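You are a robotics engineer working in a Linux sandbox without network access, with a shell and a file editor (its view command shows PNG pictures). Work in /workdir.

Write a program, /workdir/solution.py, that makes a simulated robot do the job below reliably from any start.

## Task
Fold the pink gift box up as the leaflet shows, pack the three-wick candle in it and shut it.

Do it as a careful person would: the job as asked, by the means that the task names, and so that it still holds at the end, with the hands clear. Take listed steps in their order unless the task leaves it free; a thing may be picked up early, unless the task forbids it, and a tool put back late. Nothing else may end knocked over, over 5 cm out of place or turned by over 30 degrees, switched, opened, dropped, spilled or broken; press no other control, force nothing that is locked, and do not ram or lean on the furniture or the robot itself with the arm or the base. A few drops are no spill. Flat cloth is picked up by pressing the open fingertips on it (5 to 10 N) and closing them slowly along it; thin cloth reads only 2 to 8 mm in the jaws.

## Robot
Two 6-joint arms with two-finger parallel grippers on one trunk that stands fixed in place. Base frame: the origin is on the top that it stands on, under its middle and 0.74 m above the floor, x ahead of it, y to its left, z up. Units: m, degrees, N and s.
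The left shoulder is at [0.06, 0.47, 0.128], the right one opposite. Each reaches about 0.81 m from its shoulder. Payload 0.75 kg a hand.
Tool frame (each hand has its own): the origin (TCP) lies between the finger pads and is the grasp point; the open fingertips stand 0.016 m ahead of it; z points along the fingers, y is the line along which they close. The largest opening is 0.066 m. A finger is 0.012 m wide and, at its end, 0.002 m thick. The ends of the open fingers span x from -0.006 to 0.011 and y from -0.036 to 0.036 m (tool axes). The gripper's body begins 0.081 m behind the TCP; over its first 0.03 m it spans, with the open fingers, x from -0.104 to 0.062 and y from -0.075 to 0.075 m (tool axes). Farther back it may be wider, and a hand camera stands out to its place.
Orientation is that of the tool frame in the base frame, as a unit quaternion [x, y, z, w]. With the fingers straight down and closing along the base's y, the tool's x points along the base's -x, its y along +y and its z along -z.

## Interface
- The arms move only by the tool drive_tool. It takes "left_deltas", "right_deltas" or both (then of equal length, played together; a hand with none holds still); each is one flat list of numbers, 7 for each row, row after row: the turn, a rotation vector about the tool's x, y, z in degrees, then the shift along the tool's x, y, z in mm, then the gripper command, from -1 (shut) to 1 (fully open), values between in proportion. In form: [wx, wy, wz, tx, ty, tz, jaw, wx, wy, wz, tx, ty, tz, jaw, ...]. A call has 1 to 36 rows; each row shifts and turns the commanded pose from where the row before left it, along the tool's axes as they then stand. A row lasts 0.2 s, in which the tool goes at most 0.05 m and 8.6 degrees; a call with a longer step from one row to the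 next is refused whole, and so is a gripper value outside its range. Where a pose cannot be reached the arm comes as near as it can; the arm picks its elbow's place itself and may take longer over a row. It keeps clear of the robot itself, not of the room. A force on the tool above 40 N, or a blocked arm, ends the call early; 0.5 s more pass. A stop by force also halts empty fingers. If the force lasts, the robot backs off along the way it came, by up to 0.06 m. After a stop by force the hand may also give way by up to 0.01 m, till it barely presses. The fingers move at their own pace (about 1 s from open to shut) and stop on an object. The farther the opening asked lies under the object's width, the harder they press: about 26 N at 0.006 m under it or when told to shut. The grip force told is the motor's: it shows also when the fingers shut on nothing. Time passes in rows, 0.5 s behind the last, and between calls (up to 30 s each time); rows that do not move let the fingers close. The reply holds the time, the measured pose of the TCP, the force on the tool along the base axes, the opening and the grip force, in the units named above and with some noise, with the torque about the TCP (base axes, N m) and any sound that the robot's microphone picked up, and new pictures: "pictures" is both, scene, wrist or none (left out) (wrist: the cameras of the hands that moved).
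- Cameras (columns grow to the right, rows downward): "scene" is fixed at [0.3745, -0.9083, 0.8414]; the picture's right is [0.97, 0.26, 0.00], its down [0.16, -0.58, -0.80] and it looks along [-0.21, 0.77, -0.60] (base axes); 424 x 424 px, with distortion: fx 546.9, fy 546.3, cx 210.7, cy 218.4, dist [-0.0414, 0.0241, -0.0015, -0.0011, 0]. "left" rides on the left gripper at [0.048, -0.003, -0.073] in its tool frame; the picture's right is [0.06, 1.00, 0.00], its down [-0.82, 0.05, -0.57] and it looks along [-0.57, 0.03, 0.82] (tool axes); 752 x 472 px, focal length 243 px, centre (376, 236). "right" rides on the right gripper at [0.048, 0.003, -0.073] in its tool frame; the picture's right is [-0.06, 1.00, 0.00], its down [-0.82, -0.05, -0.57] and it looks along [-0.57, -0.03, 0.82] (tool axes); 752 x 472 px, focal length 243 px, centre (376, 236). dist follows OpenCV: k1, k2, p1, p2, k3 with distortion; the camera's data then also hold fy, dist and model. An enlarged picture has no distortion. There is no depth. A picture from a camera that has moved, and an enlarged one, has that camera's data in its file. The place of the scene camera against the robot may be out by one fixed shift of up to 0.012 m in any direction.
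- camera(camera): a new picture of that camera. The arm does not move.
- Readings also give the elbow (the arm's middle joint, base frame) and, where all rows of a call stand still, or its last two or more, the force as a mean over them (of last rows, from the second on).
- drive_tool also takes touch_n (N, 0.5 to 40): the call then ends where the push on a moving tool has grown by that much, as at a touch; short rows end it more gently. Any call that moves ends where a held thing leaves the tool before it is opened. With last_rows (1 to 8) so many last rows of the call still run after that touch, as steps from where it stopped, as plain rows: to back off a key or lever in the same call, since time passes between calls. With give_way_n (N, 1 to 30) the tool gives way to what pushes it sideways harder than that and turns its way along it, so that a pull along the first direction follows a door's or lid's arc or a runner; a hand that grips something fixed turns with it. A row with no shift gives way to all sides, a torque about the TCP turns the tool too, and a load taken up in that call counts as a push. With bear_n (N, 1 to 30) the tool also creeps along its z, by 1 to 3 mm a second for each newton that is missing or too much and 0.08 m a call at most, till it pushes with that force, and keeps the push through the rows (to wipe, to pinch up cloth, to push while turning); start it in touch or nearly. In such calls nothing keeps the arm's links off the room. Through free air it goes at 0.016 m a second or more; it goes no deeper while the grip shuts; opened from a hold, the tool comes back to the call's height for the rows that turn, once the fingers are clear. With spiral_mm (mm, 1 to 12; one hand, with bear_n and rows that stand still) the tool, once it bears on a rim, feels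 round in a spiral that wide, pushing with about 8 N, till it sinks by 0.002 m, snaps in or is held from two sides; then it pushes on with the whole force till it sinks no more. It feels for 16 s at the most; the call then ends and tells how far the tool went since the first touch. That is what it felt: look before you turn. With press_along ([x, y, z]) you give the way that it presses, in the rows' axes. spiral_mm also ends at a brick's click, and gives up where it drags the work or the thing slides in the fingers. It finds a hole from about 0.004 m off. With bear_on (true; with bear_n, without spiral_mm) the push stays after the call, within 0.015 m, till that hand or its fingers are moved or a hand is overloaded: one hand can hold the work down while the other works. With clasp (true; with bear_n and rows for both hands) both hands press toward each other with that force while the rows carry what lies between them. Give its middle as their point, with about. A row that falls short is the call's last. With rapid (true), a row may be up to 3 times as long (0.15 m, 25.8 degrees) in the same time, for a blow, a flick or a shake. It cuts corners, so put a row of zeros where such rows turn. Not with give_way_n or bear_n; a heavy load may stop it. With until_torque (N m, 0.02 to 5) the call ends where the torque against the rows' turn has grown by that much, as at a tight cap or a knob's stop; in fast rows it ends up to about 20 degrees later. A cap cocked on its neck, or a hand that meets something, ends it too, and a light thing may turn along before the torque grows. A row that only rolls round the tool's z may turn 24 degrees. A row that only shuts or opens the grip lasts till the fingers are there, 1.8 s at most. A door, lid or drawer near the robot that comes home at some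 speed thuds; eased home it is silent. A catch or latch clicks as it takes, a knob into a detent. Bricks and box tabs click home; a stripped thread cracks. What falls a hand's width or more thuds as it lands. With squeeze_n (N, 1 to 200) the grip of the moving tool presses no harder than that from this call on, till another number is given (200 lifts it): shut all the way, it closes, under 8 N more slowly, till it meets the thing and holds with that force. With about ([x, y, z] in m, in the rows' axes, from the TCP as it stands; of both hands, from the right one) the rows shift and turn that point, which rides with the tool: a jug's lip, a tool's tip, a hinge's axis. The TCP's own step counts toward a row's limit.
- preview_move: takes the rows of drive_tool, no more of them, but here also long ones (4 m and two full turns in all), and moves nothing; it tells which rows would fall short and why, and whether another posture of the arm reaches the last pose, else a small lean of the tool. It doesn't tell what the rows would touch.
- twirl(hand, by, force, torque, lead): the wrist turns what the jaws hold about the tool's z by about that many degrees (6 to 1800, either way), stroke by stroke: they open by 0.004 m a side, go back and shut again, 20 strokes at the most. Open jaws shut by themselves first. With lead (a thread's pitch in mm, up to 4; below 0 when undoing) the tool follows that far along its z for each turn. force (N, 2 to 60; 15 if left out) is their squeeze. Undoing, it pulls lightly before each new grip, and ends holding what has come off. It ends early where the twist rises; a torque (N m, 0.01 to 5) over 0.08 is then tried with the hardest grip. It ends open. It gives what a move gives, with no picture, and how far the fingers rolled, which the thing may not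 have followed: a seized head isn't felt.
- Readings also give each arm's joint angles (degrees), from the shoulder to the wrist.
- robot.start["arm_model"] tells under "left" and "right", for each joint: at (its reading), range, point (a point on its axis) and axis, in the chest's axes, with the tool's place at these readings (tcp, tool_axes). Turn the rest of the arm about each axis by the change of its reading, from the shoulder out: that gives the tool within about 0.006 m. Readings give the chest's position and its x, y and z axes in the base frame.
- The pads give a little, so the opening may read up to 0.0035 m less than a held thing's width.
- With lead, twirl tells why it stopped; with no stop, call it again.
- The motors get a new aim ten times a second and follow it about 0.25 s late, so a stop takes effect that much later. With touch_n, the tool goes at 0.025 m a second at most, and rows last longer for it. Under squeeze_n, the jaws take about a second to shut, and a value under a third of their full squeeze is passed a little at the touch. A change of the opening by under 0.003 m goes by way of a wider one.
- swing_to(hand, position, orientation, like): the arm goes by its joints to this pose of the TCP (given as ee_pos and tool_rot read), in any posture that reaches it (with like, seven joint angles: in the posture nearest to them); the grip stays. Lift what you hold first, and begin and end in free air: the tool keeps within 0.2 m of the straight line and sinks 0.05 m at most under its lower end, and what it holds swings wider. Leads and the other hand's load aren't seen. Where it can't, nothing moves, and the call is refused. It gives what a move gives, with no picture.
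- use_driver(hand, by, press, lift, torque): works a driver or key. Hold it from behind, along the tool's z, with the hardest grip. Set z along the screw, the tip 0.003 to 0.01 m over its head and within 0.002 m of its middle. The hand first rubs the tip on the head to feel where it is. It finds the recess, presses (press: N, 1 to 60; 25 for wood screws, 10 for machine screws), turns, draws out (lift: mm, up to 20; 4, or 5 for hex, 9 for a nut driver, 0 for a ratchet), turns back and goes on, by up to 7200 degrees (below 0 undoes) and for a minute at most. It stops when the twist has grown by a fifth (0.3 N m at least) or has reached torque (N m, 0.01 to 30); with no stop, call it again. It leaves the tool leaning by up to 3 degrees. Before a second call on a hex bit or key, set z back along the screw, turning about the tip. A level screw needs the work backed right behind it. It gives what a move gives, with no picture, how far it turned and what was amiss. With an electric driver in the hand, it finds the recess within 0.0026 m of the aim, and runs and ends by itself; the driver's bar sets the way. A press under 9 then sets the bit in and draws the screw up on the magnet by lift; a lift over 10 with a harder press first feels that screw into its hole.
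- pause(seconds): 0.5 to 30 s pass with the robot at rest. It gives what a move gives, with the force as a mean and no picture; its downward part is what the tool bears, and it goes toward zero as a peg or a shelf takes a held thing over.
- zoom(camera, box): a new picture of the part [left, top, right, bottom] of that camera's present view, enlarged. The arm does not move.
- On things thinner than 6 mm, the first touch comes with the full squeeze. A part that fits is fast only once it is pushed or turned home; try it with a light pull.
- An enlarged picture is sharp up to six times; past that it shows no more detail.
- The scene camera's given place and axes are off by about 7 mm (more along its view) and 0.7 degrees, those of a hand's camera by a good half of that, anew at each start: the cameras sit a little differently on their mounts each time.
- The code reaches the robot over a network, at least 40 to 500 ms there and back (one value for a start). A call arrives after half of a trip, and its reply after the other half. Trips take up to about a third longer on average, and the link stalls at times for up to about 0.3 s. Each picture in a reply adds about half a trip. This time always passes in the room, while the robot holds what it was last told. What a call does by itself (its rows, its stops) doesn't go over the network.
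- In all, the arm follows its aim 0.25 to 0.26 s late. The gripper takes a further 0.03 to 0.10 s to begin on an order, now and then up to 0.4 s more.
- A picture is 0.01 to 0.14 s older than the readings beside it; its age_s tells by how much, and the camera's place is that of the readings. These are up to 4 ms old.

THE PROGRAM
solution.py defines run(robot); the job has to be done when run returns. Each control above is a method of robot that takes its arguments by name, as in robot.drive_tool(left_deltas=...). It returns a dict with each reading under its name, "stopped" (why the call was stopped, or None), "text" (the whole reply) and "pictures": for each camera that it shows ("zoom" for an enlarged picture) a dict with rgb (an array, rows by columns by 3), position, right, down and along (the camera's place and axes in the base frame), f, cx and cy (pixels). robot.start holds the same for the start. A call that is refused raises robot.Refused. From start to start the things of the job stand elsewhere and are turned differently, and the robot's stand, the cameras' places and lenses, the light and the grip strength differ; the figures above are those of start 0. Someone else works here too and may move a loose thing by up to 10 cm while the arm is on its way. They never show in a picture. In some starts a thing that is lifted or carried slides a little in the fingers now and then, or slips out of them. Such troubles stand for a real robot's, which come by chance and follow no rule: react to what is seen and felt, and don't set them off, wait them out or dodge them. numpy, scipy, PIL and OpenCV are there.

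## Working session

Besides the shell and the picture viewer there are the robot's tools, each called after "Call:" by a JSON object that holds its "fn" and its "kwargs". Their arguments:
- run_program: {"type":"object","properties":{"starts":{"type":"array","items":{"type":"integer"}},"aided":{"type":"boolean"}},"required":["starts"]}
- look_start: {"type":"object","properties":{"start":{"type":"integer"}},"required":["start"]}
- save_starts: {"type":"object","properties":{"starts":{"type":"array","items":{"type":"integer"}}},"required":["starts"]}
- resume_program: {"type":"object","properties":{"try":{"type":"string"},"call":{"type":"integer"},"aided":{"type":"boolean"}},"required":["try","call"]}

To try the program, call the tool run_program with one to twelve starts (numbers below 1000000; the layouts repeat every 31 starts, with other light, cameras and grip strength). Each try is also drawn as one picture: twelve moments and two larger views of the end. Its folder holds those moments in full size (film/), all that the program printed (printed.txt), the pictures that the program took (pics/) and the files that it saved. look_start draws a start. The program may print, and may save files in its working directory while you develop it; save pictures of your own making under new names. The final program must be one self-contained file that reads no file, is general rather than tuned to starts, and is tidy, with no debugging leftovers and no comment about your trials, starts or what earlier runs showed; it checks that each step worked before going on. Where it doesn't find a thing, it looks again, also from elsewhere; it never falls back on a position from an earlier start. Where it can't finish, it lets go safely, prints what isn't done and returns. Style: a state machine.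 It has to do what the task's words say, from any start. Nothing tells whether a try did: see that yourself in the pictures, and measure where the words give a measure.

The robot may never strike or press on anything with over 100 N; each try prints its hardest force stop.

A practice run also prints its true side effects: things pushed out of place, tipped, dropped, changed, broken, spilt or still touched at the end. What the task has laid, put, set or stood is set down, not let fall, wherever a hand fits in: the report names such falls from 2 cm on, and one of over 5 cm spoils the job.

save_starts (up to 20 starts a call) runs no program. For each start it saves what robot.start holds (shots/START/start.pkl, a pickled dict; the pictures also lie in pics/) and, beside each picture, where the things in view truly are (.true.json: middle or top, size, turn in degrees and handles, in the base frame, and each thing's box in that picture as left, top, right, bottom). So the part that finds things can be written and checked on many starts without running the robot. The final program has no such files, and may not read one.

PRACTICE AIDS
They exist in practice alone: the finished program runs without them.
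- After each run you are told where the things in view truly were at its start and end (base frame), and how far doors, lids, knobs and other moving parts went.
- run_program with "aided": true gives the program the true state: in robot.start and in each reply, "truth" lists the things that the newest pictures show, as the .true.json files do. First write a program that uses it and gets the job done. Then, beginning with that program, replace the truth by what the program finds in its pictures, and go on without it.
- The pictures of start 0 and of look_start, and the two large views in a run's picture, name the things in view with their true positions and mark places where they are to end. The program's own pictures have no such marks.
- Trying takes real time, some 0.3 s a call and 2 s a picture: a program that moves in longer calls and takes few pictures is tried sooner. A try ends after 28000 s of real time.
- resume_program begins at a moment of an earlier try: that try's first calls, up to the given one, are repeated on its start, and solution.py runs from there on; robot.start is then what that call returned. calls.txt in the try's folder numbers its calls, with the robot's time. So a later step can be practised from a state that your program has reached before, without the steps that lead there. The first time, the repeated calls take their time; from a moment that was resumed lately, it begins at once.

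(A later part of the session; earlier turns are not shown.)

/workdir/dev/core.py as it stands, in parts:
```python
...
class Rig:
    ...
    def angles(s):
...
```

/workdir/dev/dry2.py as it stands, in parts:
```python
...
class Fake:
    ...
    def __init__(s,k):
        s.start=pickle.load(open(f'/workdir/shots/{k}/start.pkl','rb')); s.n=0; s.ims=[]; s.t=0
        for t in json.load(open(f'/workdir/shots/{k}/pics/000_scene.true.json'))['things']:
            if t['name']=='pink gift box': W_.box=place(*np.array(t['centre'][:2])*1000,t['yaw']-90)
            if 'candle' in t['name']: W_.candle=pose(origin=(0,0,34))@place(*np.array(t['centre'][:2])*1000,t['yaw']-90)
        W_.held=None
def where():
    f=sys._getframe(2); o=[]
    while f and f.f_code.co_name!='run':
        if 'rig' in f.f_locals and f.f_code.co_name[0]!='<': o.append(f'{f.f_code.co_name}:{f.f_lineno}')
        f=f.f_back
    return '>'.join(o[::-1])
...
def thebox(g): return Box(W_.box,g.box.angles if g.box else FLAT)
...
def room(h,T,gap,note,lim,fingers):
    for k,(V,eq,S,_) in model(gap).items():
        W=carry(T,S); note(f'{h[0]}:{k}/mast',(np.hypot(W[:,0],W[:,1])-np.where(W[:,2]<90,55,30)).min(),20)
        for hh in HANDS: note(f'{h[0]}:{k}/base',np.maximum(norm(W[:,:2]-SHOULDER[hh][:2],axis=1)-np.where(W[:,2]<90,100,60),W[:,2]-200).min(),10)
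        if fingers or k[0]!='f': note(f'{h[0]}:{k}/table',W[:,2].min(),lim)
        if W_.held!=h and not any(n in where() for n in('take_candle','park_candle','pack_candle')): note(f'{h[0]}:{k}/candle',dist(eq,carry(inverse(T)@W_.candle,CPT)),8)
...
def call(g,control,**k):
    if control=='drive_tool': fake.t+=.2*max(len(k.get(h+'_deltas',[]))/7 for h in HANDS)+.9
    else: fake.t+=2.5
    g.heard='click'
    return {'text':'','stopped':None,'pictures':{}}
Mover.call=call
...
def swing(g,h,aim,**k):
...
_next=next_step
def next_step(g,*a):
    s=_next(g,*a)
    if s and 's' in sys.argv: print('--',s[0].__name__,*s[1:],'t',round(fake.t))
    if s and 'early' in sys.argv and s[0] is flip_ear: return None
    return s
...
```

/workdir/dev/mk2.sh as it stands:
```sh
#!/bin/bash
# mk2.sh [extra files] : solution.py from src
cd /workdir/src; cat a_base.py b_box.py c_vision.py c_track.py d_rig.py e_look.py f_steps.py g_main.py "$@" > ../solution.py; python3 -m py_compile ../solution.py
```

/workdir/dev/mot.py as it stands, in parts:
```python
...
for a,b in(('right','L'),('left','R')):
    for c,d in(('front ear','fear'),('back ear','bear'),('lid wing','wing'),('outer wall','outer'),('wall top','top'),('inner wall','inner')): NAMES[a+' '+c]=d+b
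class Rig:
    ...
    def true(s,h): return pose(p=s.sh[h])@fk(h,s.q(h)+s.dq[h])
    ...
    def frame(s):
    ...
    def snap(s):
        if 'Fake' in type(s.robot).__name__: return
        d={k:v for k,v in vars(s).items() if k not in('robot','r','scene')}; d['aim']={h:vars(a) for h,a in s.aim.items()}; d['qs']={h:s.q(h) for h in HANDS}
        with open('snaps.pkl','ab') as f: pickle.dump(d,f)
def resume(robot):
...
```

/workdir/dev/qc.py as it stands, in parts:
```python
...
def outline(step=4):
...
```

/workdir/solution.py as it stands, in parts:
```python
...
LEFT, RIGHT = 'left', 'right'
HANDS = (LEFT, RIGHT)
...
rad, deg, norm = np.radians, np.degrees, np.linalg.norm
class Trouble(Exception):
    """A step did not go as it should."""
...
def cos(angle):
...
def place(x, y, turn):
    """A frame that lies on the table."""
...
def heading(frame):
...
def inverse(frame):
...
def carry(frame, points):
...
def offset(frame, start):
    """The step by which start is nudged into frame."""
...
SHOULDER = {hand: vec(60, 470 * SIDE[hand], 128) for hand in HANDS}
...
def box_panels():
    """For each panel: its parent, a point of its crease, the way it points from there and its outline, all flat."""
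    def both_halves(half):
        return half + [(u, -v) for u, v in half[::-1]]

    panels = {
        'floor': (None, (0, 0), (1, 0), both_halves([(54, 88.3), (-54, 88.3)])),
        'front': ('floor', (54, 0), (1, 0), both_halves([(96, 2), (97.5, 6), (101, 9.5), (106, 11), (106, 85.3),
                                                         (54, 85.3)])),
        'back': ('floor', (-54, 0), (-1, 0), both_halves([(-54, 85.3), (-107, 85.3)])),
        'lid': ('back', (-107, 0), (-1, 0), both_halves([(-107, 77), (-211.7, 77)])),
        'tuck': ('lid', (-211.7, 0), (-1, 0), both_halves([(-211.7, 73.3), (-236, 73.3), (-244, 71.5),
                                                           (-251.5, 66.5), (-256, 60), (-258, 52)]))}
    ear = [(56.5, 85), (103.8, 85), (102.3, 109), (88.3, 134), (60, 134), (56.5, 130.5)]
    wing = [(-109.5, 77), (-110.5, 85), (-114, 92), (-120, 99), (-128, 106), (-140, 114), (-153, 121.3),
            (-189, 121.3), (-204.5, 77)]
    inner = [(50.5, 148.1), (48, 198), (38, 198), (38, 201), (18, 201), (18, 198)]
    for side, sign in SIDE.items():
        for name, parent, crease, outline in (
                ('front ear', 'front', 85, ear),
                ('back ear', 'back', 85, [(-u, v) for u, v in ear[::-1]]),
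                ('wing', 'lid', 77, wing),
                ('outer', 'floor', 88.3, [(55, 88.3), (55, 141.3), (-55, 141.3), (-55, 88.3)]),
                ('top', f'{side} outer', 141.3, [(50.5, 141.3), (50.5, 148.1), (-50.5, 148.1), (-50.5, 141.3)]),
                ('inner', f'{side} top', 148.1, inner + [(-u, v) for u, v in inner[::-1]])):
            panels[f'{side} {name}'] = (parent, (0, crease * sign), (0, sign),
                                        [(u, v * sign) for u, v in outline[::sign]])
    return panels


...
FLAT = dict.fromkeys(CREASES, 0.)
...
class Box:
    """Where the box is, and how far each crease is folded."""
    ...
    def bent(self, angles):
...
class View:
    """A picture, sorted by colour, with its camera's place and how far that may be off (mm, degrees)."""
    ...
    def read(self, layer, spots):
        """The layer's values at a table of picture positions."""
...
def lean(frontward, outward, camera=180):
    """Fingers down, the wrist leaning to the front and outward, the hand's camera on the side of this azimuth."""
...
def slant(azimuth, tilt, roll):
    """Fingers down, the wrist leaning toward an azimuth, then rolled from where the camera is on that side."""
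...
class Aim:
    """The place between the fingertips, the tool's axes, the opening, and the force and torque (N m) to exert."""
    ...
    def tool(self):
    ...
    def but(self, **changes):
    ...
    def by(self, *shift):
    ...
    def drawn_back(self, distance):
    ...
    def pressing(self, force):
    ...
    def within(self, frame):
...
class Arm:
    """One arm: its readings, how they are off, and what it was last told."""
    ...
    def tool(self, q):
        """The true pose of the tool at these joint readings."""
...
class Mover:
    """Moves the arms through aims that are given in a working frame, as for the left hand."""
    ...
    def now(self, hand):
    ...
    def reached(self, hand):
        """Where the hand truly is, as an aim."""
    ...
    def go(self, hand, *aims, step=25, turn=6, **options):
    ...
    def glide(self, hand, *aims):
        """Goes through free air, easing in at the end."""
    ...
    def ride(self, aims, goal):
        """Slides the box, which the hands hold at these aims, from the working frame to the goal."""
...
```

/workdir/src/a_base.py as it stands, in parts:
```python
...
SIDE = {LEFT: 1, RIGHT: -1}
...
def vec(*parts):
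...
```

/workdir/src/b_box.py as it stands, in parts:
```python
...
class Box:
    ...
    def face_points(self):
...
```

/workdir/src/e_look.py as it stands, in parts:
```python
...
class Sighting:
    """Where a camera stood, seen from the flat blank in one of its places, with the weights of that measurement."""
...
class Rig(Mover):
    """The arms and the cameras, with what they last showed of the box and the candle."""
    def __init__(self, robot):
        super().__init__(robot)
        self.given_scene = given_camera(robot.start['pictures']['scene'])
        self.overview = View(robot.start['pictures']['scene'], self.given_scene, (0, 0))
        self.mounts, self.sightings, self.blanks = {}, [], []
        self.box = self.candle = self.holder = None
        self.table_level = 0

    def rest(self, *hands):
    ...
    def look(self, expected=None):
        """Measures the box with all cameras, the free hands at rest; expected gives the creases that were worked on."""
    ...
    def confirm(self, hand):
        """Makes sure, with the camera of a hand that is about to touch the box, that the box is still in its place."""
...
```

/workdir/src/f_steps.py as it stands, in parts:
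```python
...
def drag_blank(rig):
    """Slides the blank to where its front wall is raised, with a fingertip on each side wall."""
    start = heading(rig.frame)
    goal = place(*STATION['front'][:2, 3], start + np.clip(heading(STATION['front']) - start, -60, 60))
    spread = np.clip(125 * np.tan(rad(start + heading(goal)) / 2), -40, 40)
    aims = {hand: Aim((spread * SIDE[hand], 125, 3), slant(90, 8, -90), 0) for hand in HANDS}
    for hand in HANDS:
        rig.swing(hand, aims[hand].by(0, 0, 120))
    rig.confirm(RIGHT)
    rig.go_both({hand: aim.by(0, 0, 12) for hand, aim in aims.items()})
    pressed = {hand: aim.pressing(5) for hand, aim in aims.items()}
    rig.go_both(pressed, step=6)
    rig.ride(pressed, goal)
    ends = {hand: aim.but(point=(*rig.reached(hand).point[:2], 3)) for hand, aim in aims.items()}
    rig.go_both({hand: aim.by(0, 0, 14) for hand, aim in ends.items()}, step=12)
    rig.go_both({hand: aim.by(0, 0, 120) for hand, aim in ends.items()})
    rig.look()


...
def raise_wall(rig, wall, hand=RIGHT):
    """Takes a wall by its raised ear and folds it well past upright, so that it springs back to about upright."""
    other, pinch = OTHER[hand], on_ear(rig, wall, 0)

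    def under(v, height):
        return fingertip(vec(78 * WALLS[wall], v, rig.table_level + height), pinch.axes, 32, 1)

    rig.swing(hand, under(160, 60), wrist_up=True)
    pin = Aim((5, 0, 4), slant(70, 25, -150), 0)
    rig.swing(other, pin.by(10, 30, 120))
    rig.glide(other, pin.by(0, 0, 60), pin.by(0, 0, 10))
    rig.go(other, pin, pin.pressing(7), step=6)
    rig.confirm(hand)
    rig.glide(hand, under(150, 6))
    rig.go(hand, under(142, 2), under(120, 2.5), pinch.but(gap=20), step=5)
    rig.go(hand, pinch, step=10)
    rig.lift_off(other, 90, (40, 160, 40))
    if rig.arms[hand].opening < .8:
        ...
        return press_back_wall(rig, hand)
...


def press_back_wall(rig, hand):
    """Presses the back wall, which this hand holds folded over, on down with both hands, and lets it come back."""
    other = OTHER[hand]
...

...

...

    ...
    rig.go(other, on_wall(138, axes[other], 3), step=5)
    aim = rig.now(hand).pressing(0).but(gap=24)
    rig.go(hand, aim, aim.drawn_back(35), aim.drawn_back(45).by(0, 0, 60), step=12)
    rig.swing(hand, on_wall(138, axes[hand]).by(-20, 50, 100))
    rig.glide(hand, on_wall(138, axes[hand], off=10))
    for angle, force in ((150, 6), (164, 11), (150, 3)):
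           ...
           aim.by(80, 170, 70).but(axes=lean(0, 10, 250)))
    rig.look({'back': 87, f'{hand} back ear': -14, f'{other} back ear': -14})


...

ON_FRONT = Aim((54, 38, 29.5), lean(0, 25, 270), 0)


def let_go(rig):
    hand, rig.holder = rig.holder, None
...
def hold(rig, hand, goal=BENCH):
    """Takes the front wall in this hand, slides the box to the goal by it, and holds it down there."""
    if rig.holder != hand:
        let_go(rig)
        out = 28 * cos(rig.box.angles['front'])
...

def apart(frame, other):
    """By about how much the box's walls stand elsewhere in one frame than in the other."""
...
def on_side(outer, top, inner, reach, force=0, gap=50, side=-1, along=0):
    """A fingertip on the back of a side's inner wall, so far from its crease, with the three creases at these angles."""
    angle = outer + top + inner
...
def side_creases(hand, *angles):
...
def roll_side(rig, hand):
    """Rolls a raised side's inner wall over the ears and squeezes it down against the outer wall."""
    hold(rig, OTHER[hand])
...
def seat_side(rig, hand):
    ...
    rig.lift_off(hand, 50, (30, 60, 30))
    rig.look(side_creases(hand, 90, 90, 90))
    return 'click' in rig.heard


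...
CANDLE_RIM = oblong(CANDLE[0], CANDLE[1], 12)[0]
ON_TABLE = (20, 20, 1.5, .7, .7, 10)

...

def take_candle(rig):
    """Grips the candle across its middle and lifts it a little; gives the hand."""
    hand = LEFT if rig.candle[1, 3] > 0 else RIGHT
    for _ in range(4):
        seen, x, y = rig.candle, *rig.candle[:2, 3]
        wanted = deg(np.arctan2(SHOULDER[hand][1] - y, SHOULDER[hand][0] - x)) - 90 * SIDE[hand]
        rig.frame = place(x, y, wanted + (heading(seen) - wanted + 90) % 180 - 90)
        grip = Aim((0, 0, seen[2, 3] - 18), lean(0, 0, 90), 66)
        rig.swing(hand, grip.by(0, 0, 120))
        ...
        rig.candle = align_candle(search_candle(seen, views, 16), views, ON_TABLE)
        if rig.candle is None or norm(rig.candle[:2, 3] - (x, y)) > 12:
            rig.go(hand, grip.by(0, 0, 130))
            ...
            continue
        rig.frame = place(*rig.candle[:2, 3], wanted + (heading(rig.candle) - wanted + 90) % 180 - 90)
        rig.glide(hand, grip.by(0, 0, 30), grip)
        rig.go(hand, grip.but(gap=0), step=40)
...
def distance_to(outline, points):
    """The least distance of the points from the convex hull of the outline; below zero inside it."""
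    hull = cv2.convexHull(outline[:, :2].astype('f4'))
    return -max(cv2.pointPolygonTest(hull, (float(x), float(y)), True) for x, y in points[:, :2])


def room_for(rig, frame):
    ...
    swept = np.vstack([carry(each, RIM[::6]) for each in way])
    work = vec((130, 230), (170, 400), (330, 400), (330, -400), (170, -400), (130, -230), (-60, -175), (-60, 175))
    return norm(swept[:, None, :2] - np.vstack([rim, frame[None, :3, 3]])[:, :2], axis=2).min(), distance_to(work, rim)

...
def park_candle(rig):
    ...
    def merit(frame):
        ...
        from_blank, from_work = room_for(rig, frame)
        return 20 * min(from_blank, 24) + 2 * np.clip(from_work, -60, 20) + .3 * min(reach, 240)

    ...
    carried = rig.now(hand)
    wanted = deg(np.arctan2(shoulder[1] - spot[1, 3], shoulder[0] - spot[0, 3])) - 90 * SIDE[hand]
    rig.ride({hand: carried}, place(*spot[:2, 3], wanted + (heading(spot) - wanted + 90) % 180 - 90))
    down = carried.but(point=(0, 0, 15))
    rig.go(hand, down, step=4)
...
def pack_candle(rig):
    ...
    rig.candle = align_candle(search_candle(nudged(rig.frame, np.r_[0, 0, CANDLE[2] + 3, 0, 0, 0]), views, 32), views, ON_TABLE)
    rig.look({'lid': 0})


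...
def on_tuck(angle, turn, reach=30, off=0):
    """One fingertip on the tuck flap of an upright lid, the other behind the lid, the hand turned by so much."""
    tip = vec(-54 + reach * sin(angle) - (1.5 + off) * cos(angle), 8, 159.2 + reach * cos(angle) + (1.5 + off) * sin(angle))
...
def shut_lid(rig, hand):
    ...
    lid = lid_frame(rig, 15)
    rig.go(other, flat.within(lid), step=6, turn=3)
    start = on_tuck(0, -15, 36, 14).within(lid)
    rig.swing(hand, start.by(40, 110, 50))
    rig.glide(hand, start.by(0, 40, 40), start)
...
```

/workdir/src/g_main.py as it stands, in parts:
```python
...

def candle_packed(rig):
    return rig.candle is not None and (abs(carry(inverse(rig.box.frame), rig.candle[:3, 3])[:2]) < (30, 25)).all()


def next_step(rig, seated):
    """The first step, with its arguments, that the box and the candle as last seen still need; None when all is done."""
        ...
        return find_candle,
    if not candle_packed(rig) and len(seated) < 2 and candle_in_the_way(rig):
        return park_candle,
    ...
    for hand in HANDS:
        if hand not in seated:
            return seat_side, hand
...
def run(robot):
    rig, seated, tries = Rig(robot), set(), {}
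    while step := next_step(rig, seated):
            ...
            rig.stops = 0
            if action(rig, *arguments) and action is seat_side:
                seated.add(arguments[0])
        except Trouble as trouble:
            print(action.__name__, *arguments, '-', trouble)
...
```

```bash
cd /workdir; python3 - <<'EOF'
import re
p='src/f_steps.py'; s=open(p).read()
s=s.replace("rig.swing(hand, under(160, 60), wrist_up=True)","rig.swing(hand, under(150, 45), wrist_up=True)")
s=s.replace("slant(70, 25, -150), 0)","slant(70, 25, -150 if wall == 'front' else -125), 0)")
s=s.replace("""ON_FRONT = Aim((54, 38, 29.5), lean(0, 25, 270), 0)


""","""def candle_packed(rig):
    return rig.candle is not None and (abs(carry(inverse(rig.box.frame), rig.candle[:3, 3])[:2]) < (30, 25)).all()


""")
old=s[s.index("    if rig.holder != hand:\n        let_go(rig)"):s.index("def apart(")]
new='''    late = rig.packed
    grip = Aim((54, 20, 34), lean(0, 6, 270), 0) if late else Aim((54, 38, 29.5), lean(0, 25, 270), 0)
    if rig.holder != hand:
        let_go(rig)
        out = 28 * cos(rig.box.angles['front'])
        astride = grip.by(out, 0, 0).but(gap=28 if late else 44)
        rig.swing(hand, astride.drawn_back(100))
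        rig.confirm(hand)
        rig.glide(hand, astride.drawn_back(40), astride)
        rig.go(hand, grip.by(out / 2, 0, 0), step=14)
        if rig.arms[hand].opening < .8:
            raise Trouble('the front wall is not between the fingers')
        rig.holder = hand
    elif late or apart(rig.frame, goal) < 15:
        return
    if not late:
        rig.ride({hand: grip}, goal)
    rig.go(hand, grip.by(0, 0, -1).pressing(6), step=4)
    rig.look({'front': 90})


'''
s=s.replace(old,new)
s=s.replace('''        aim = rig.now(hand).pressing(0)
        rig.go(hand, aim, aim.but(gap=36).by(5, 0, 0), aim.but(gap=36).by(8, 25, 60), aim.but(gap=36).by(20, 90, 100),
               step=20)
''','''        aim = rig.now(hand).pressing(0)
        loose = aim.but(gap=30).by(4, 0, 0)
        rig.go(hand, aim, loose, loose.drawn_back(60).by(4, 0, 0), loose.drawn_back(100).by(30, 50, 0), step=20)
''')
s=s.replace('''def candle_packed(rig):
    return rig.candle is not None and (abs(carry(inverse(rig.box.frame), rig.candle[:3, 3])[:2]) < (30, 25)).all()


''','')
s=s.replace('''    rig.look(side_creases(hand, 90, 90, 90))
    return 'click' in rig.heard
''','''    if 'click' in rig.heard:
        rig.seated.add(hand)
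    rig.look(side_creases(hand, 90, 90, 90))
''')
s=s.replace('''    rig.look({'lid': 0})
''','''    rig.packed = rig.candle is not None
    rig.look({'lid': 0})
''')
s=s.replace('''    rig.go(other, flat.within(lid), step=6, turn=3)
''','''    rig.go(other, flat.within(lid), step=6, turn=3)
    rig.box = rig.box.bent({'lid': 15, f'{other} wing': 178})
''')
open(p,'w').write(s)
p='src/g_main.py'; s=open(p).read()
s=s[:s.index('def candle_packed')]+s[s.index('def next_step'):]
s=s.replace('candle_packed(rig)','rig.packed').replace('next_step(rig, seated)','next_step(rig)').replace('len(seated)','len(rig.seated)').replace('not in seated','not in rig.seated')
s=s.replace("rig, seated, tries = Rig(robot), set(), {}","rig, tries = Rig(robot), {}")
s=s.replace("""            if action(rig, *arguments) and action is seat_side:
                seated.add(arguments[0])
""","""            action(rig, *arguments)
""")
open(p,'w').write(s)
p='src/e_look.py'; s=open(p).read()
s=s.replace("        self.table_level = 0\n","        self.table_level, self.seated, self.packed = 0, set(), False\n")
open(p,'w').write(s)
EOF
cat > src/z_debug.py <<'EOF'


# ==DEBUG==
import pickle, time, sys, traceback, base64
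LOG = open('log.txt', 'w')
REC = open('rec.pkl', 'wb')
SNAP = open('snaps.pkl', 'wb')
OPT = dict(truth=False, stop=None, state=None, film=())
TN = {'front wall': 'front', 'back wall': 'back', 'lid': 'lid', 'tuck flap': 'tuck'}
for _a, _b in (('right', 'left'), ('left', 'right')):
    for _c, _d in (('front ear', 'front ear'), ('back ear', 'back ear'), ('lid wing', 'wing'), ('outer wall', 'outer'), ('wall top', 'top'), ('inner wall', 'inner')):
        TN[_a + ' ' + _c] = _b + ' ' + _d
class D: n = 0; t = 0; ang = {}; box = candle = None; g = None; fresh = {}; step = ''
def log(*a): print(f'[{D.n} {D.t:.0f}s]', *a, file=LOG, flush=True)
def short(k): return ''.join(w[0].upper() if w in HANDS else w[0] if len(k.split()) == 3 and w != 'ear' else w[:3] for w in k.split())
def angs(a, ref=None, lim=3): return ' '.join(f'{short(k)}={a[k]:.0f}' for k in a if abs(a[k] - (ref or FLAT)[k]) > lim)
def xyh(F): return np.round([*F[:2, 3], heading(F)], 1).tolist()
def tplace(t): return place(*np.array(t['centre'][:2]) * 1000, t['yaw'] - 90) if t else np.eye(4)
def take_truth(r):
    for t in r.get('truth') or ():
        k = t['name'].replace('pink gift box ', '')
        if k in TN: D.ang[TN[k]] = t['now']; D.fresh[TN[k]] = D.n
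        elif k == 'pink gift box': D.box = t
        elif 'candle' in k: D.candle = t
_call = Mover.call
def call(g, control, **k):
    if control == 'drive_tool' and 'pictures' not in k and any(f in D.step for f in OPT['film']): k['pictures'] = 'scene'; film = True
    else: film = False
    D.n += 1
    r = _call(g, control, **k); D.t = r.get('t', D.t); before = dict(D.ang); take_truth(r)
    for c, p in (r.get('pictures') or {}).items(): p['file'] = f'{D.n:03d}_{c}'
    if r['stopped']: log('   STOP', sys._getframe(2).f_code.co_name, r['stopped'][:120])
    for line in r['text'].split('\n'):
        if 'heard' in line: log('  ', line[:100])
    if film:
        f = sys._getframe(1)
        while f and 'rig' not in f.f_locals: f = f.f_back
        log('     .', f and f'{f.f_code.co_name}:{f.f_lineno}', angs(D.ang, {**FLAT, **before}, .9), *[f"{h[0]} gap {a.opening:.1f} err {(g.reached(h).point - g.now(h).point).round(1).tolist()} F {r[h + '_ft_force']}" for h, a in g.arms.items() if h + '_deltas' in k])
    return r
Mover.call = call
_vinit = View.__init__
def vinit(v, picture, camera, slack): _vinit(v, picture, camera, slack); v.file = picture.get('file', '000_scene'); v.first = camera.copy()
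View.__init__ = vinit
def record(kind, views, **k):
    g = D.g
    pickle.dump(dict(kind=kind, n=D.n, step=D.step, views=[(v.file, v.first, v.slack[::3], v.focal, v.centre + .5) for v in views], ang=dict(D.ang), fresh=dict(D.fresh), tbox=D.box, tcandle=D.candle,
                     candle=g.candle, packed=g.packed, holder=g.holder, hands={h: (a.tool(a.q), a.opening) for h, a in g.arms.items()}, **k), REC); REC.flush()
_track = track
def track(box, views, unsure, *a, **k):
    t0 = time.process_time(); prior = box
    if OPT['truth'] and D.ang:
        found = _track(box.bent({n: v for n, v in D.ang.items() if D.fresh[n] >= D.n - 1}), views, (), *a, **k)
        if found and D.box and (norm(offset(found.frame, tplace(D.box))[:2]) > 16 or abs(offset(found.frame, tplace(D.box))[5]) > 5): found = None
        if found: found = found.bent({n: v for n, v in D.ang.items() if D.fresh[n] >= D.n - 1})
    else: found = _track(box, views, unsure, *a, **k)
    record('track', views, frame=prior.frame, angles=dict(prior.angles), unsure=list(unsure), found=found and (found.frame, found.angles))
    log('  track', len(views), 'prior', xyh(prior.frame), 'got', found and xyh(found.frame), 'true', xyh(tplace(D.box)), f'cpu {time.process_time() - t0:.1f}',
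        '\n        true', angs(D.ang, {**FLAT, **getattr(D, 'told', {})}, 1.5), '| off', found and D.ang and angs({n: found.angles[n] - D.ang[n] for n in D.ang}, None, 3))
    D.told = dict(D.ang)
    return found
_alc = align_candle
def align_candle(top, views, *a, **k):
    found = _alc(top, views, *a, **k); record('candle', views, frame=top, found=found)
    log('  candle', 'got', found is not None and xyh(found), found is not None and round(found[2, 3]), 'true', D.candle and (xyh(tplace(D.candle)), D.candle['centre'][2], D.candle['tilt']))
    return found
_cal = Rig.calibrate
def calibrate(g, sightings, blanks):
    out = _cal(g, sightings, blanks)
    log('  calib', len(sightings), out[1].astype(int), xyh(out[0][-1]), 'true', xyh(tplace(D.box)), *[f'{h[0]} {deg(a.bias).round(1)} {a.shift.round(1)}' for h, a in g.arms.items()])
    return out
Rig.calibrate = calibrate
_next = next_step
def next_step(g):
    s = _next(g); D.step = ' '.join([s[0].__name__, *map(str, s[1:])]) if s else 'end'; log('==', D.step)
    st = {k: v for k, v in vars(g).items() if k not in ('robot', 'overview', 'arms', 'box', 'sightings')}
    st.update(arms={h: {**vars(a), 'aim': vars(a.aim)} for h, a in g.arms.items()}, box=g.box and vars(g.box), sightings=[vars(x) for x in g.sightings],
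              over=(g.overview.camera, g.overview.focal, g.overview.centre), n=D.n, ang=D.ang, fresh=D.fresh, step=D.step)
    pickle.dump(st, SNAP); SNAP.flush()
    if s and OPT['stop'] and OPT['stop'] in D.step: return None
    return s
_rinit = Rig.__init__
def rinit(g, robot):
    D.g = g
    if not OPT['state']:
        _rinit(g, robot); take_truth(robot.start); log('start', xyh(tplace(D.box)), 'candle', xyh(tplace(D.candle)), 'scene', g.given_scene[:3, 3].round()); return
    st = pickle.loads(base64.b64decode(OPT['state'])); D.n, D.ang, D.fresh = st.pop('n'), st.pop('ang'), st.pop('fresh'); st.pop('step')
    camera, focal, centre = st.pop('over'); g.overview = View(dict(rgb=np.zeros((424, 424, 3), 'u1'), f=focal, cx=centre[0] + .5, cy=centre[1] + .5), camera, (0, 0))
    vars(g).update(st); g.robot = robot; g.box = g.box and Box(**g.box); g.sightings = [Sighting(**x) for x in g.sightings]
    for h, v in list(g.arms.items()):
        a = g.arms[h] = Arm.__new__(Arm); vars(a).update(v); a.aim = Aim(**a.aim)
    for k, v in OPT.get('attrs', {}).items(): vars(g).setdefault(k, v)
Rig.__init__ = rinit
_print = print
def print(*a, **k):
    if 'file' not in k: log('PRINT', *a)
    else: _print(*a, **k)
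_run = run
def run(robot):
    try: _run(robot)
    except Exception: log('CRASH', traceback.format_exc())
    log('finished', angs(D.ang))
EOF
cat > dev/mkd.py <<'EOF'
"mkd.py key=value ... [from=TRY:STEPTEXT[:k]] : debug build"
import sys,pickle,base64,glob,subprocess
subprocess.run(['/workdir/dev/mk2.sh','z_debug.py']); opt={}
for a in sys.argv[1:]:
    k,v=a.split('=',1)
    if k=='from':
        t,n=v.split(':'); d=glob.glob(f'/workdir/runs/{t}*')[0]; f=open(d+'/snaps.pkl','rb'); S={}
        while True:
            try: x=pickle.load(f); S[x['n']]=x
            except EOFError: break
        x=S[int(n)]; opt['state']=base64.b64encode(pickle.dumps(x)); print(d.split('/')[-1],x['n'],x['step'])
    else: opt[k]=v.split(',') if k=='film' else eval(v) if k=='attrs' else v
open('/workdir/solution.py','a').write(f'OPT.update({opt!r})\n')
EOF
dev/mk2.sh; (python3 dev/dry2.py 29 s | tail -70) & 
for k in 0 1 2 3 4 5 6 7 8 9; do echo "== $k"; timeout 100 python3 dev/dry2.py $k early s 2>&1 | cut -c1-170; done > /tmp/early.txt; wait; cat /tmp/early.txt
```

```text
-- find_blank t 0
-- find_candle t 23
-- drag_blank t 26
-- park_candle t 50
#25 move park_candle:1338 l:elbow=-155 l:rail/base=9
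#26 move park_candle:1340 l:elbow=-153
#27 move park_candle:1341 l:elbow=-153
-- survey_again t 77
-- flip_ear front t 94
-- raise_wall front t 124
#48 SWING raise_wall:1032 r:lim6=5
#52 move raise_wall:1038 r:lim6=7
#53 move raise_wall:1039 r:lim6=7
#54 move raise_wall:1040 r:lim6=7
#57 move raise_wall:1044 r:cam/table=12
#58 move raise_wall:1048 r:cam/right inner=7 r:cam/table=12
#59 move raise_wall:1051 r:cam/table=12
-- slide_to_back_station t 175
-- flip_ear back t 202
-- raise_wall back t 231
#90 SWING raise_wall:1047>press_back_wall:1067 l:rail/mast=18
#91 move raise_wall:1047>press_back_wall:1068 l:rail/mast=12 l:wrist/mast=18
#96 move raise_wall:1047>press_back_wall:1075 l:rail/mast=18
#97 move raise_wall:1047>press_back_wall:1075 l:rail/mast=19
#98 move raise_wall:1047>press_back_wall:1075 l:rail/mast=18
#99 move raise_wall:1047>press_back_wall:1076 l:rail/mast=18
#101 move raise_wall:1047>press_back_wall:1077 r:jump=-17
#102 move raise_wall:1047>press_back_wall:1080 r:jump=-17
-- fold_ear left front t 304
#105 SWING fold_ear:1133>hold:1104 r:f+/tuck=8 r:f+/lid=9
-- fold_ear left back t 341
#117 move fold_ear:1150 l:elbow=-151 l:jump=-22 l:f-/left back ear=2 l:rail/left wing=6
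-- fold_ear right front t 362
-- fold_ear right back t 403
#136 move fold_ear:1150 r:elbow=-151 r:jump=-22 r:f+/right back ear=2 r:rail/right wing=6
-- raise_side right t 424
-- roll_side right t 451
#154 move roll_side:1226 r:rail/right inner=5
#155 move roll_side:1226 r:rail/right inner=2
#156 move roll_side:1226 r:rail/right inner=1
#157 move roll_side:1226 r:rail/right inner=1
-- raise_side left t 479
-- roll_side left t 528
#180 move roll_side:1226 l:rail/left inner=5
#181 move roll_side:1226 l:rail/left inner=2
#182 move roll_side:1226 l:rail/left inner=1
#183 move roll_side:1226 l:rail/left inner=1
-- seat_side left t 555
-- seat_side right t 576
-- pack_candle t 603
#210 move pack_candle:1357 l:rail/lid=0 l:rail/tuck=5
#211 move pack_candle:1358 l:rail/lid=-1
#212 move pack_candle:1360 l:rail/lid=-1 l:rail/tuck=8
-- fold_wing right t 640
#217 move fold_wing:1404>overfold_wing:1387>hold:1106 l:f+/candle=8
#222 move fold_wing:1404>overfold_wing:1392 r:rail/right wing=6
-- shut_lid right t 674
#229 move shut_lid:1420>overfold_wing:1387>hold:1106 r:f-/candle=8
#234 move shut_lid:1420>overfold_wing:1392 l:rail/left wing=7
#235 move shut_lid:1420 l:rail/left wing=4
#238 move shut_lid:1425 l:rail/left wing=5
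#246 move shut_lid:1437>press_lid:1445 r:cam/tuck=-6 r:rail/tuck=6
#247 move shut_lid:1437>press_lid:1446 r:rail/right wing=-3
#248 move shut_lid:1437>press_lid:1447 r:rail/right wing=5 r:cam/tuck=7
The candle is packed and the box is shut.
calls 251 time 756
== 0
-- find_blank t 0
-- find_candle t 23
-- drag_blank t 26
-- park_candle t 50
#25 move park_candle:1338 l:elbow=-153
#26 move park_candle:1340 l:elbow=-153
#27 move park_candle:1341 l:elbow=-153
-- survey_again t 76
-- flip_ear front t 94
The candle is packed and the box is shut.
calls 36 time 94
== 1
-- find_blank t 0
-- find_candle t 23
-- drag_blank t 26
-- park_candle t 50
#25 move park_candle:1338 l:elbow=-155
#26 move park_candle:1340 l:elbow=-153
#27 move park_candle:1341 l:elbow=-153
-- survey_again t 79
-- flip_ear front t 96
The candle is packed and the box is shut.
calls 36 time 96
== 2
-- find_blank t 0
-- find_candle t 23
-- drag_blank t 26
-- park_candle t 50
#22 move park_candle:1335>take_candle:1288 l:elbow=-152
#23 move park_candle:1335>take_candle:1289 l:elbow=-152
#24 move park_candle:1335>take_candle:1291 l:elbow=-151
#25 move park_candle:1338 l:elbow=-158 l:rail/base=-10 l:f-/base=-3
#26 move park_candle:1340 l:elbow=-153
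#27 move park_candle:1341 l:elbow=-153
-- survey_again t 77
-- flip_ear front t 94
The candle is packed and the box is shut.
calls 36 time 94
== 3
-- find_blank t 0
-- find_candle t 23
-- drag_blank t 26
-- park_candle t 50
#25 move park_candle:1338 l:elbow=-152
#26 move park_candle:1340 l:elbow=-153
#27 move park_candle:1341 l:elbow=-153
-- survey_again t 77
-- flip_ear front t 94
The candle is packed and the box is shut.
calls 36 time 94
== 4
-- find_blank t 0
-- find_candle t 23
-- park_candle t 26
#16 move park_candle:1338 l:elbow=-152
#17 move park_candle:1340 l:elbow=-153
#18 move park_candle:1341 l:elbow=-153
-- drag_blank t 52
-- survey_again t 78
-- flip_ear front t 95
The candle is packed and the box is shut.
calls 36 time 95
== 5
-- find_blank t 0
-- find_candle t 23
-- park_candle t 26
#16 move park_candle:1338 l:elbow=-155
#17 move park_candle:1340 l:elbow=-153
#18 move park_candle:1341 l:elbow=-153
-- drag_blank t 53
-- survey_again t 79
-- flip_ear front t 96
The candle is packed and the box is shut.
calls 36 time 96
== 6
-- find_blank t 0
-- find_candle t 23
-- drag_blank t 26
-- park_candle t 52
#22 move park_candle:1335>take_candle:1288 l:elbow=-152
#23 move park_candle:1335>take_candle:1289 l:elbow=-152
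#24 move park_candle:1335>take_candle:1291 l:elbow=-152
#25 move park_candle:1338 l:elbow=-158 l:rail/base=-7 l:f-/base=3
#26 move park_candle:1340 l:elbow=-153
#27 move park_candle:1341 l:elbow=-153
-- survey_again t 79
-- flip_ear front t 96
The candle is packed and the box is shut.
calls 36 time 96
== 7
-- find_blank t 0
-- find_candle t 24
-- drag_blank t 26
-- park_candle t 51
#25 move park_candle:1338 l:elbow=-157 l:rail/base=-2 l:f-/base=6
#26 move park_candle:1340 l:elbow=-153
#27 move park_candle:1341 l:elbow=-153
-- survey_again t 79
-- flip_ear front t 96
The candle is packed and the box is shut.
calls 36 time 96
== 8
-- find_blank t 0
-- find_candle t 24
-- park_candle t 26
#13 move park_candle:1335>take_candle:1288 l:elbow=-150
#14 move park_candle:1335>take_candle:1289 l:elbow=-150
#16 move park_candle:1338 l:elbow=-153
#17 move park_candle:1340 l:elbow=-153
#18 move park_candle:1341 l:elbow=-153
-- drag_blank t 53
#22 SWING drag_blank:942 r:cam/mast=14
#23 move drag_blank:944 r:cam/mast=14 r:f-/mast=15
#24 move drag_blank:946 r:cam/mast=-8 r:f-/mast=15 r:rail/mast=19
#25 move drag_blank:947 r:cam/mast=0
-- survey_again t 79
-- flip_ear front t 96
The candle is packed and the box is shut.
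calls 36 time 96
== 9
-- find_blank t 0
-- find_candle t 24
-- drag_blank t 26
-- park_candle t 52
#21 move park_candle:1335>take_candle:1280 l:f+/base=5
#22 move park_candle:1335>take_candle:1288 l:elbow=-156 l:f+/base=-14
#23 move park_candle:1335>take_candle:1289 l:elbow=-156 l:f+/base=-7
#24 move park_candle:1335>take_candle:1291 l:elbow=-156
#25 move park_candle:1338 l:elbow=-156 l:f+/base=8
#26 move park_candle:1340 l:elbow=-153
#27 move park_candle:1341 l:elbow=-153
-- survey_again t 80
-- flip_ear front t 98
The candle is packed and the box is shut.
calls 36 time 98
```

```bash
cd /workdir; cat > /tmp/q.py <<'EOF'
exec(open('/workdir/solution.py').read())
import json
for k in range(31):
    for t in json.load(open(f'/workdir/shots/{k}/pics/000_scene.true.json'))['things']:
        if t['name']=='pink gift box': B=place(*np.array(t['centre'][:2])*1000,t['yaw']-90)
        if 'candle' in t['name']: C=place(*np.array(t['centre'][:2])*1000,t['yaw']-90)
    s=np.clip(125*np.tan(rad(heading(B)+8)/2),-40,40)
    print(k,B[:2,3].round(),round(heading(B)),'L',carry(B,(s,125,0))[:2].round(),'R',carry(B,(-s,-125,0))[:2].round(),'candle',C[:2,3].round(),round(heading(C)),'reach',round(norm(C[:2,3]-SHOULDER[LEFT][:2])))
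EOF
python3 /tmp/q.py; python3 dev/mont.py 3 600 shots/9/pics/000_scene.png shots/8/pics/000_scene.png shots/9/pics/000_left.png
```

```text
0 [174. -29.] 14 L [167.  98.] R [ 181. -156.] candle [165. 278.] -52 reach 219
1 [188.  -5.] -10 L [208. 118.] R [ 168. -128.] candle [121. 293.] 96 reach 187
2 [148.   5.] 23 L [131. 134.] R [ 165. -124.] candle [ 73. 298.] 128 reach 172
3 [131.   4.] 9 L [130. 130.] R [ 132. -122.] candle [195. 259.] -130 reach 250
4 [222. -18.] -26 L [259. 103.] R [ 185. -139.] candle [203. 263.] -151 reach 252
5 [183.  41.] -36 L [231. 160.] R [135. -78.] candle [110. 261.] 167 reach 215
6 [197.  41.] -32 L [241. 161.] R [153. -79.] candle [ 78. 297.] -83 reach 174
7 [163. -70.] 22 L [147.  58.] R [ 179. -198.] candle [ 39. 225.] 108 reach 246
8 [149. 124.] -31 L [192. 244.] R [106.   4.] candle [173. 327.] 68 reach 182
9 [156. -62.] -24 L [191.  59.] R [ 121. -183.] candle [136. 343.] -73 reach 148
10 [180.  45.] 21 L [165. 173.] R [195. -83.] candle [ 91. 285.] -53 reach 188
11 [198. -65.] 31 L [168.  63.] R [ 228. -193.] candle [241. 304.] -50 reach 246
12 [232. -35.] -16 L [258.  88.] R [ 206. -158.] candle [ 87. 235.] 72 reach 237
13 [ 149. -143.] -35 L [196. -23.] R [ 102. -263.] candle [ 79. 267.] 57 reach 204
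14 [252.  57.] 7 L [253. 183.] R [251. -69.] candle [100. 235.] 26 reach 238
15 [185. -85.] 17 L [175.  43.] R [ 195. -213.] candle [236. 211.] -118 reach 313
16 [121. -88.] -5 L [135.  36.] R [ 107. -212.] candle [193. 256.] -88 reach 252
17 [159.  41.] -26 L [196. 162.] R [122. -80.] candle [202. 293.] -158 reach 227
18 [168.  48.] 35 L [129. 173.] R [207. -77.] candle [ 71. 275.] -1 reach 195
19 [162. -87.] -23 L [196.  34.] R [ 128. -208.] candle [104. 290.] -54 reach 185
20 [222. -19.] 3 L [227. 106.] R [ 217. -144.] candle [216. 333.] -88 reach 208
21 [158. -34.] 12 L [154.  93.] R [ 162. -161.] candle [103. 260.] -134 reach 214
22 [162.  -7.] 2 L [169. 118.] R [ 155. -132.] candle [167. 255.] 155 reach 240
23 [185.  36.] -23 L [219. 157.] R [151. -85.] candle [176. 242.] 97 reach 256
24 [150.  39.] 20 L [137. 167.] R [163. -89.] candle [134. 284.] -40 reach 200
25 [215.  42.] 5 L [218. 168.] R [212. -84.] candle [182. 259.] 0 reach 244
26 [195. -21.] 0 L [204. 104.] R [ 186. -146.] candle [ 94. 303.] 36 reach 170
27 [218. -14.] 19 L [206. 114.] R [ 230. -142.] candle [ 97. 295.] 154 reach 179
28 [157. -32.] 2 L [164.  93.] R [ 150. -157.] candle [111. 262.] -53 reach 214
29 [222. -14.] -1 L [232. 111.] R [ 212. -139.] candle [108. 269.] -62 reach 207
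30 [161. -74.] -3 L [173.  51.] R [ 149. -199.] candle [ 99. 256.] 120 reach 218
```

View /workdir/pics/m1.png

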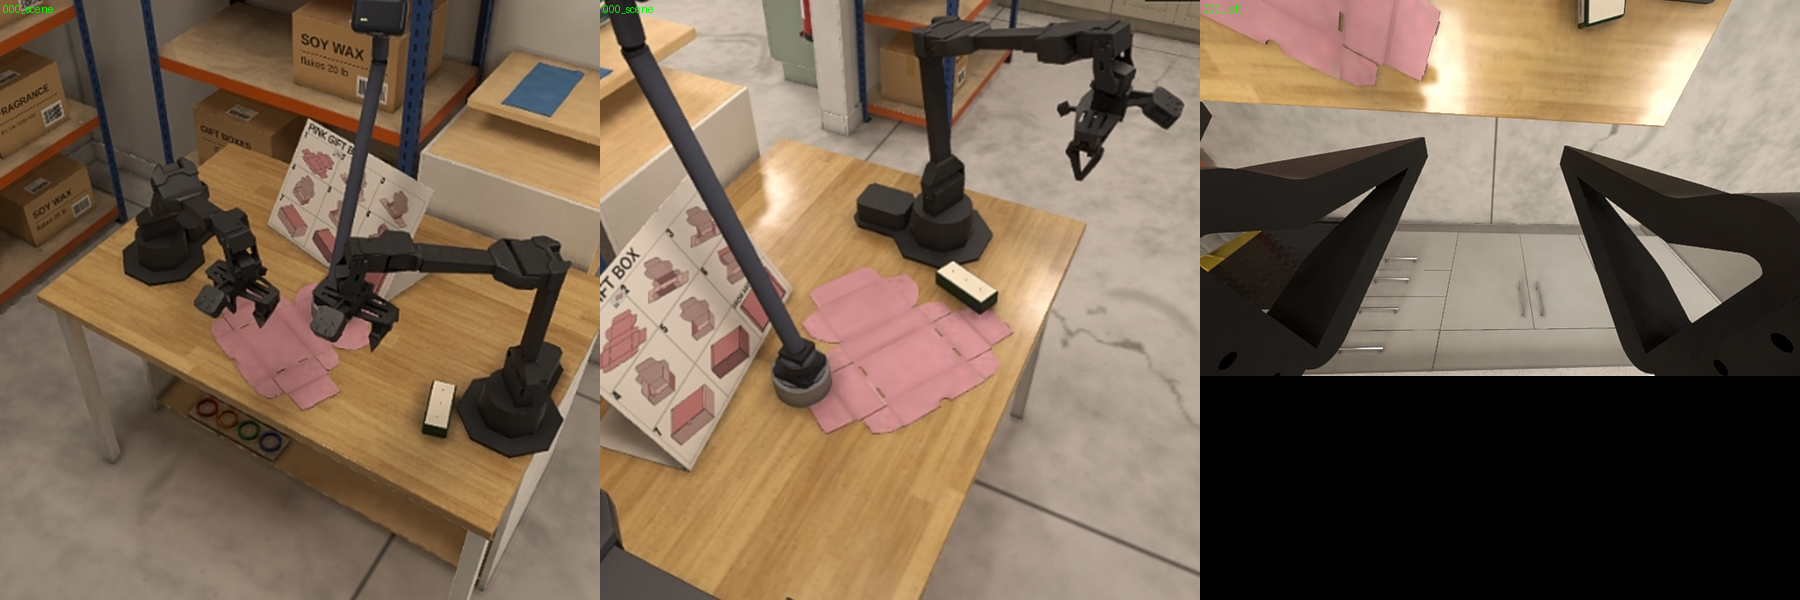

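```bash
cd /workdir; python3 - <<'EOF'
p='dev/dry2.py'; s=open(p).read()
s=s.replace("np.maximum(norm(W[:,:2]-SHOULDER[hh][:2],axis=1)-np.where(W[:,2]<90,100,60),W[:,2]-200)","np.maximum(norm(W[:,:2]-SHOULDER[hh][:2],axis=1)-np.where(W[:,2]<12,100,np.where(W[:,2]<85,66,55)),W[:,2]-200)")
s=s.replace("        if fingers or k[0]!='f'","        if 'zone' in sys.argv and len(G0[0].blanks)>1 and 'candle' not in where(): ZONE.append(W[W[:,2]<46])\n        if fingers or k[0]!='f'")
s=s.replace("def next_step(g,*a):\n","ZONE=[];G0=[0]\ndef next_step(g,*a):\n    G0[0]=g\n    if len(g.blanks)>1: P=thebox(g).face_points(); ZONE.append(P[P[:,2]<46])\n")
s+='''    if 'zone' in sys.argv:
        P=np.vstack(ZONE)
        for x in range(-100,400,20):
            Q=P[(P[:,0]>=x)&(P[:,0]<x+20)]
            if len(Q): print(x,Q[:,1].min().round(),Q[:,1].max().round())
'''
open(p,'w').write(s)
p='src/f_steps.py'; s=open(p).read()
s=s.replace("125, 3), slant(90, 8, -90), 0)","125, 3), lean(20, 8), 0)")
open(p,'w').write(s)
EOF
dev/mk2.sh; python3 dev/dry2.py 29 zone | grep -v "^#"
```

```text
The candle is packed and the box is shut.
calls 251 time 756
-100 -3.0 11.0
-80 -100.0 26.0
-60 -112.0 30.0
-40 -110.0 76.0
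-20 -134.0 78.0
0 -203.0 82.0
20 -221.0 70.0
40 -231.0 67.0
60 -250.0 103.0
80 -268.0 153.0
100 -267.0 202.0
120 -257.0 207.0
140 -245.0 200.0
160 -334.0 280.0
180 -339.0 256.0
200 -348.0 286.0
220 -336.0 319.0
240 -323.0 322.0
260 -322.0 322.0
280 -314.0 139.0
300 -325.0 142.0
320 -317.0 132.0
340 -302.0 -71.0
360 -211.0 -115.0
380 -207.0 -134.0
```

```bash
cd /workdir; python3 - <<'EOF'
p='src/f_steps.py'; s=open(p).read()
s=s.replace('''    """The least distance of the points from the convex hull of the outline; below zero inside it."""
    hull = cv2.convexHull(outline[:, :2].astype('f4'))
    return -max(cv2.pointPolygonTest(hull, (float(x), float(y)), True) for x, y in points[:, :2])
''','''    """The least distance of the points from the outline; below zero inside it."""
    return -max(cv2.pointPolygonTest(outline.astype('f4'), (float(x), float(y)), True) for x, y in points[:, :2])
''')
s=s.replace("""    work = vec((130, 230), (170, 400), (330, 400), (330, -400), (170, -400), (130, -230), (-60, -175), (-60, 175))
""","")
s=s.replace("distance_to(work, rim)","distance_to(WORK_AREA, rim)")
s=s.replace("ON_TABLE = (20,","WORK_AREA = vec((-99, 100), (50, 120), (90, 220), (140, 222), (150, 300), (200, 340), (400, 340), (400, -370),\n                (140, -370), (120, -285), (50, -280), (-99, -150))\nON_TABLE = (20,")
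s=s.replace(".3 * min(reach, 240)","min(reach, 215)")
open(p,'w').write(s)
EOF
dev/mk2.sh; e(){ for k in "$@"; do echo "== $k $(timeout 100 python3 dev/dry2.py $k early s 2>&1 | grep -v 'find_\|survey_ag\|flip_ear\|^The\|^calls' | sed 's/ t [0-9]*$//; s/^#[0-9]* move//; s/park_candle:[0-9]*>//' | tr '\n' ' ' | cut -c1-420)"; done; }; e $(seq 0 15) > /tmp/e1.txt & e $(seq 16 30) > /tmp/e2.txt; wait; cat /tmp/e1.txt /tmp/e2.txt
```

```text
== 0 -- drag_blank -- park_candle 
== 1 -- drag_blank -- park_candle 
== 2 -- drag_blank 
== 3 -- drag_blank -- park_candle 
== 4 -- park_candle -- drag_blank 
== 5 -- park_candle  park_candle:1338 l:elbow=-152  park_candle:1340 l:elbow=-152  park_candle:1341 l:elbow=-152 -- drag_blank 
== 6 -- drag_blank 
== 7 -- drag_blank -- park_candle 
== 8 -- park_candle  take_candle:1290 l:elbow=-150  take_candle:1291 l:elbow=-150  park_candle:1338 l:elbow=-151  park_candle:1340 l:elbow=-152  park_candle:1341 l:elbow=-152 -- drag_blank 
== 9 -- drag_blank -- park_candle  take_candle:1290 l:elbow=-156  take_candle:1291 l:elbow=-156  take_candle:1293 l:elbow=-156  park_candle:1338 l:elbow=-155 
== 10 -- drag_blank -- park_candle 
== 11 -- drag_blank -- park_candle  park_candle:1338 l:jump=-355 l:lim6=-5 
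== 12 -- park_candle -- drag_blank 
== 13 -- drag_blank #11 SWING drag_blank:942 l:straight=37  drag_blank:944 r:elbow=-155  drag_blank:946 r:elbow=-156  drag_blank:947 r:elbow=-153 -- park_candle 
== 14 -- park_candle -- drag_blank 
== 15 -- drag_blank -- park_candle 
== 16 -- drag_blank -- park_candle 
== 17 -- park_candle  park_candle:1340 l:elbow=-150  park_candle:1341 l:elbow=-150 -- drag_blank 
== 18 -- park_candle -- drag_blank 
== 19 -- drag_blank -- park_candle 
== 20 -- drag_blank -- park_candle 
== 21 -- drag_blank -- park_candle 
== 22 -- park_candle 
== 23 -- park_candle -- drag_blank 
== 24 -- park_candle -- drag_blank 
== 25 -- park_candle -- drag_blank 
== 26 -- drag_blank -- park_candle  take_candle:1290 l:elbow=-152  take_candle:1291 l:elbow=-152  take_candle:1293 l:elbow=-152  park_candle:1338 l:elbow=-151 
== 27 -- drag_blank 
== 28 -- drag_blank -- park_candle 
== 29 -- drag_blank -- park_candle 
== 30 -- drag_blank -- park_candle 
```

```bash
cd /workdir; python3 - <<'EOF'
p='src/f_steps.py'; s=open(p).read()
s=s.replace('''def take_candle(rig):
''','''def grip_place(hand, top):
    """Place and turn of a candle with this top; of its two turns, the one that is easier on the hand's wrist."""
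    x, y = top[:2, 3]
    easy = deg(np.arctan2(SHOULDER[hand][1] - y, SHOULDER[hand][0] - x)) - 90 * SIDE[hand]
    return vec(x, y, easy + (heading(top) - easy + 90) % 180 - 90)


def take_candle(rig):
''')
s=s.replace('''        seen, x, y = rig.candle, *rig.candle[:2, 3]
        wanted = deg(np.arctan2(SHOULDER[hand][1] - y, SHOULDER[hand][0] - x)) - 90 * SIDE[hand]
        rig.frame = place(x, y, wanted + (heading(seen) - wanted + 90) % 180 - 90)
''','''        seen = rig.candle
        rig.frame = place(*grip_place(hand, seen))
''')
s=s.replace("norm(rig.candle[:2, 3] - (x, y)) > 12","norm(offset(rig.candle, seen)[:2]) > 12")
s=s.replace("""        rig.frame = place(*rig.candle[:2, 3], wanted + (heading(rig.candle) - wanted + 90) % 180 - 90)
""","""        turn = heading(rig.frame)
        rig.frame = place(*rig.candle[:2, 3], turn + (heading(rig.candle) - turn + 90) % 180 - 90)
""")
s=s.replace("""    wanted = deg(np.arctan2(shoulder[1] - spot[1, 3], shoulder[0] - spot[0, 3])) - 90 * SIDE[hand]
    rig.ride({hand: carried}, place(*spot[:2, 3], wanted + (heading(spot) - wanted + 90) % 180 - 90))
""","""    start, end = vec(*rig.frame[:2, 3], heading(rig.frame)), grip_place(hand, spot)
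    for goal in ((start + end) / 2, end):
        rig.ride({hand: carried}, place(*goal))
""")
open(p,'w').write(s)
EOF
dev/mk2.sh; python3 dev/dry2.py 11 early; python3 dev/mkd.py truth=1 stop=flip_ear
```

```text
The candle is packed and the box is shut.
calls 37 time 102
```

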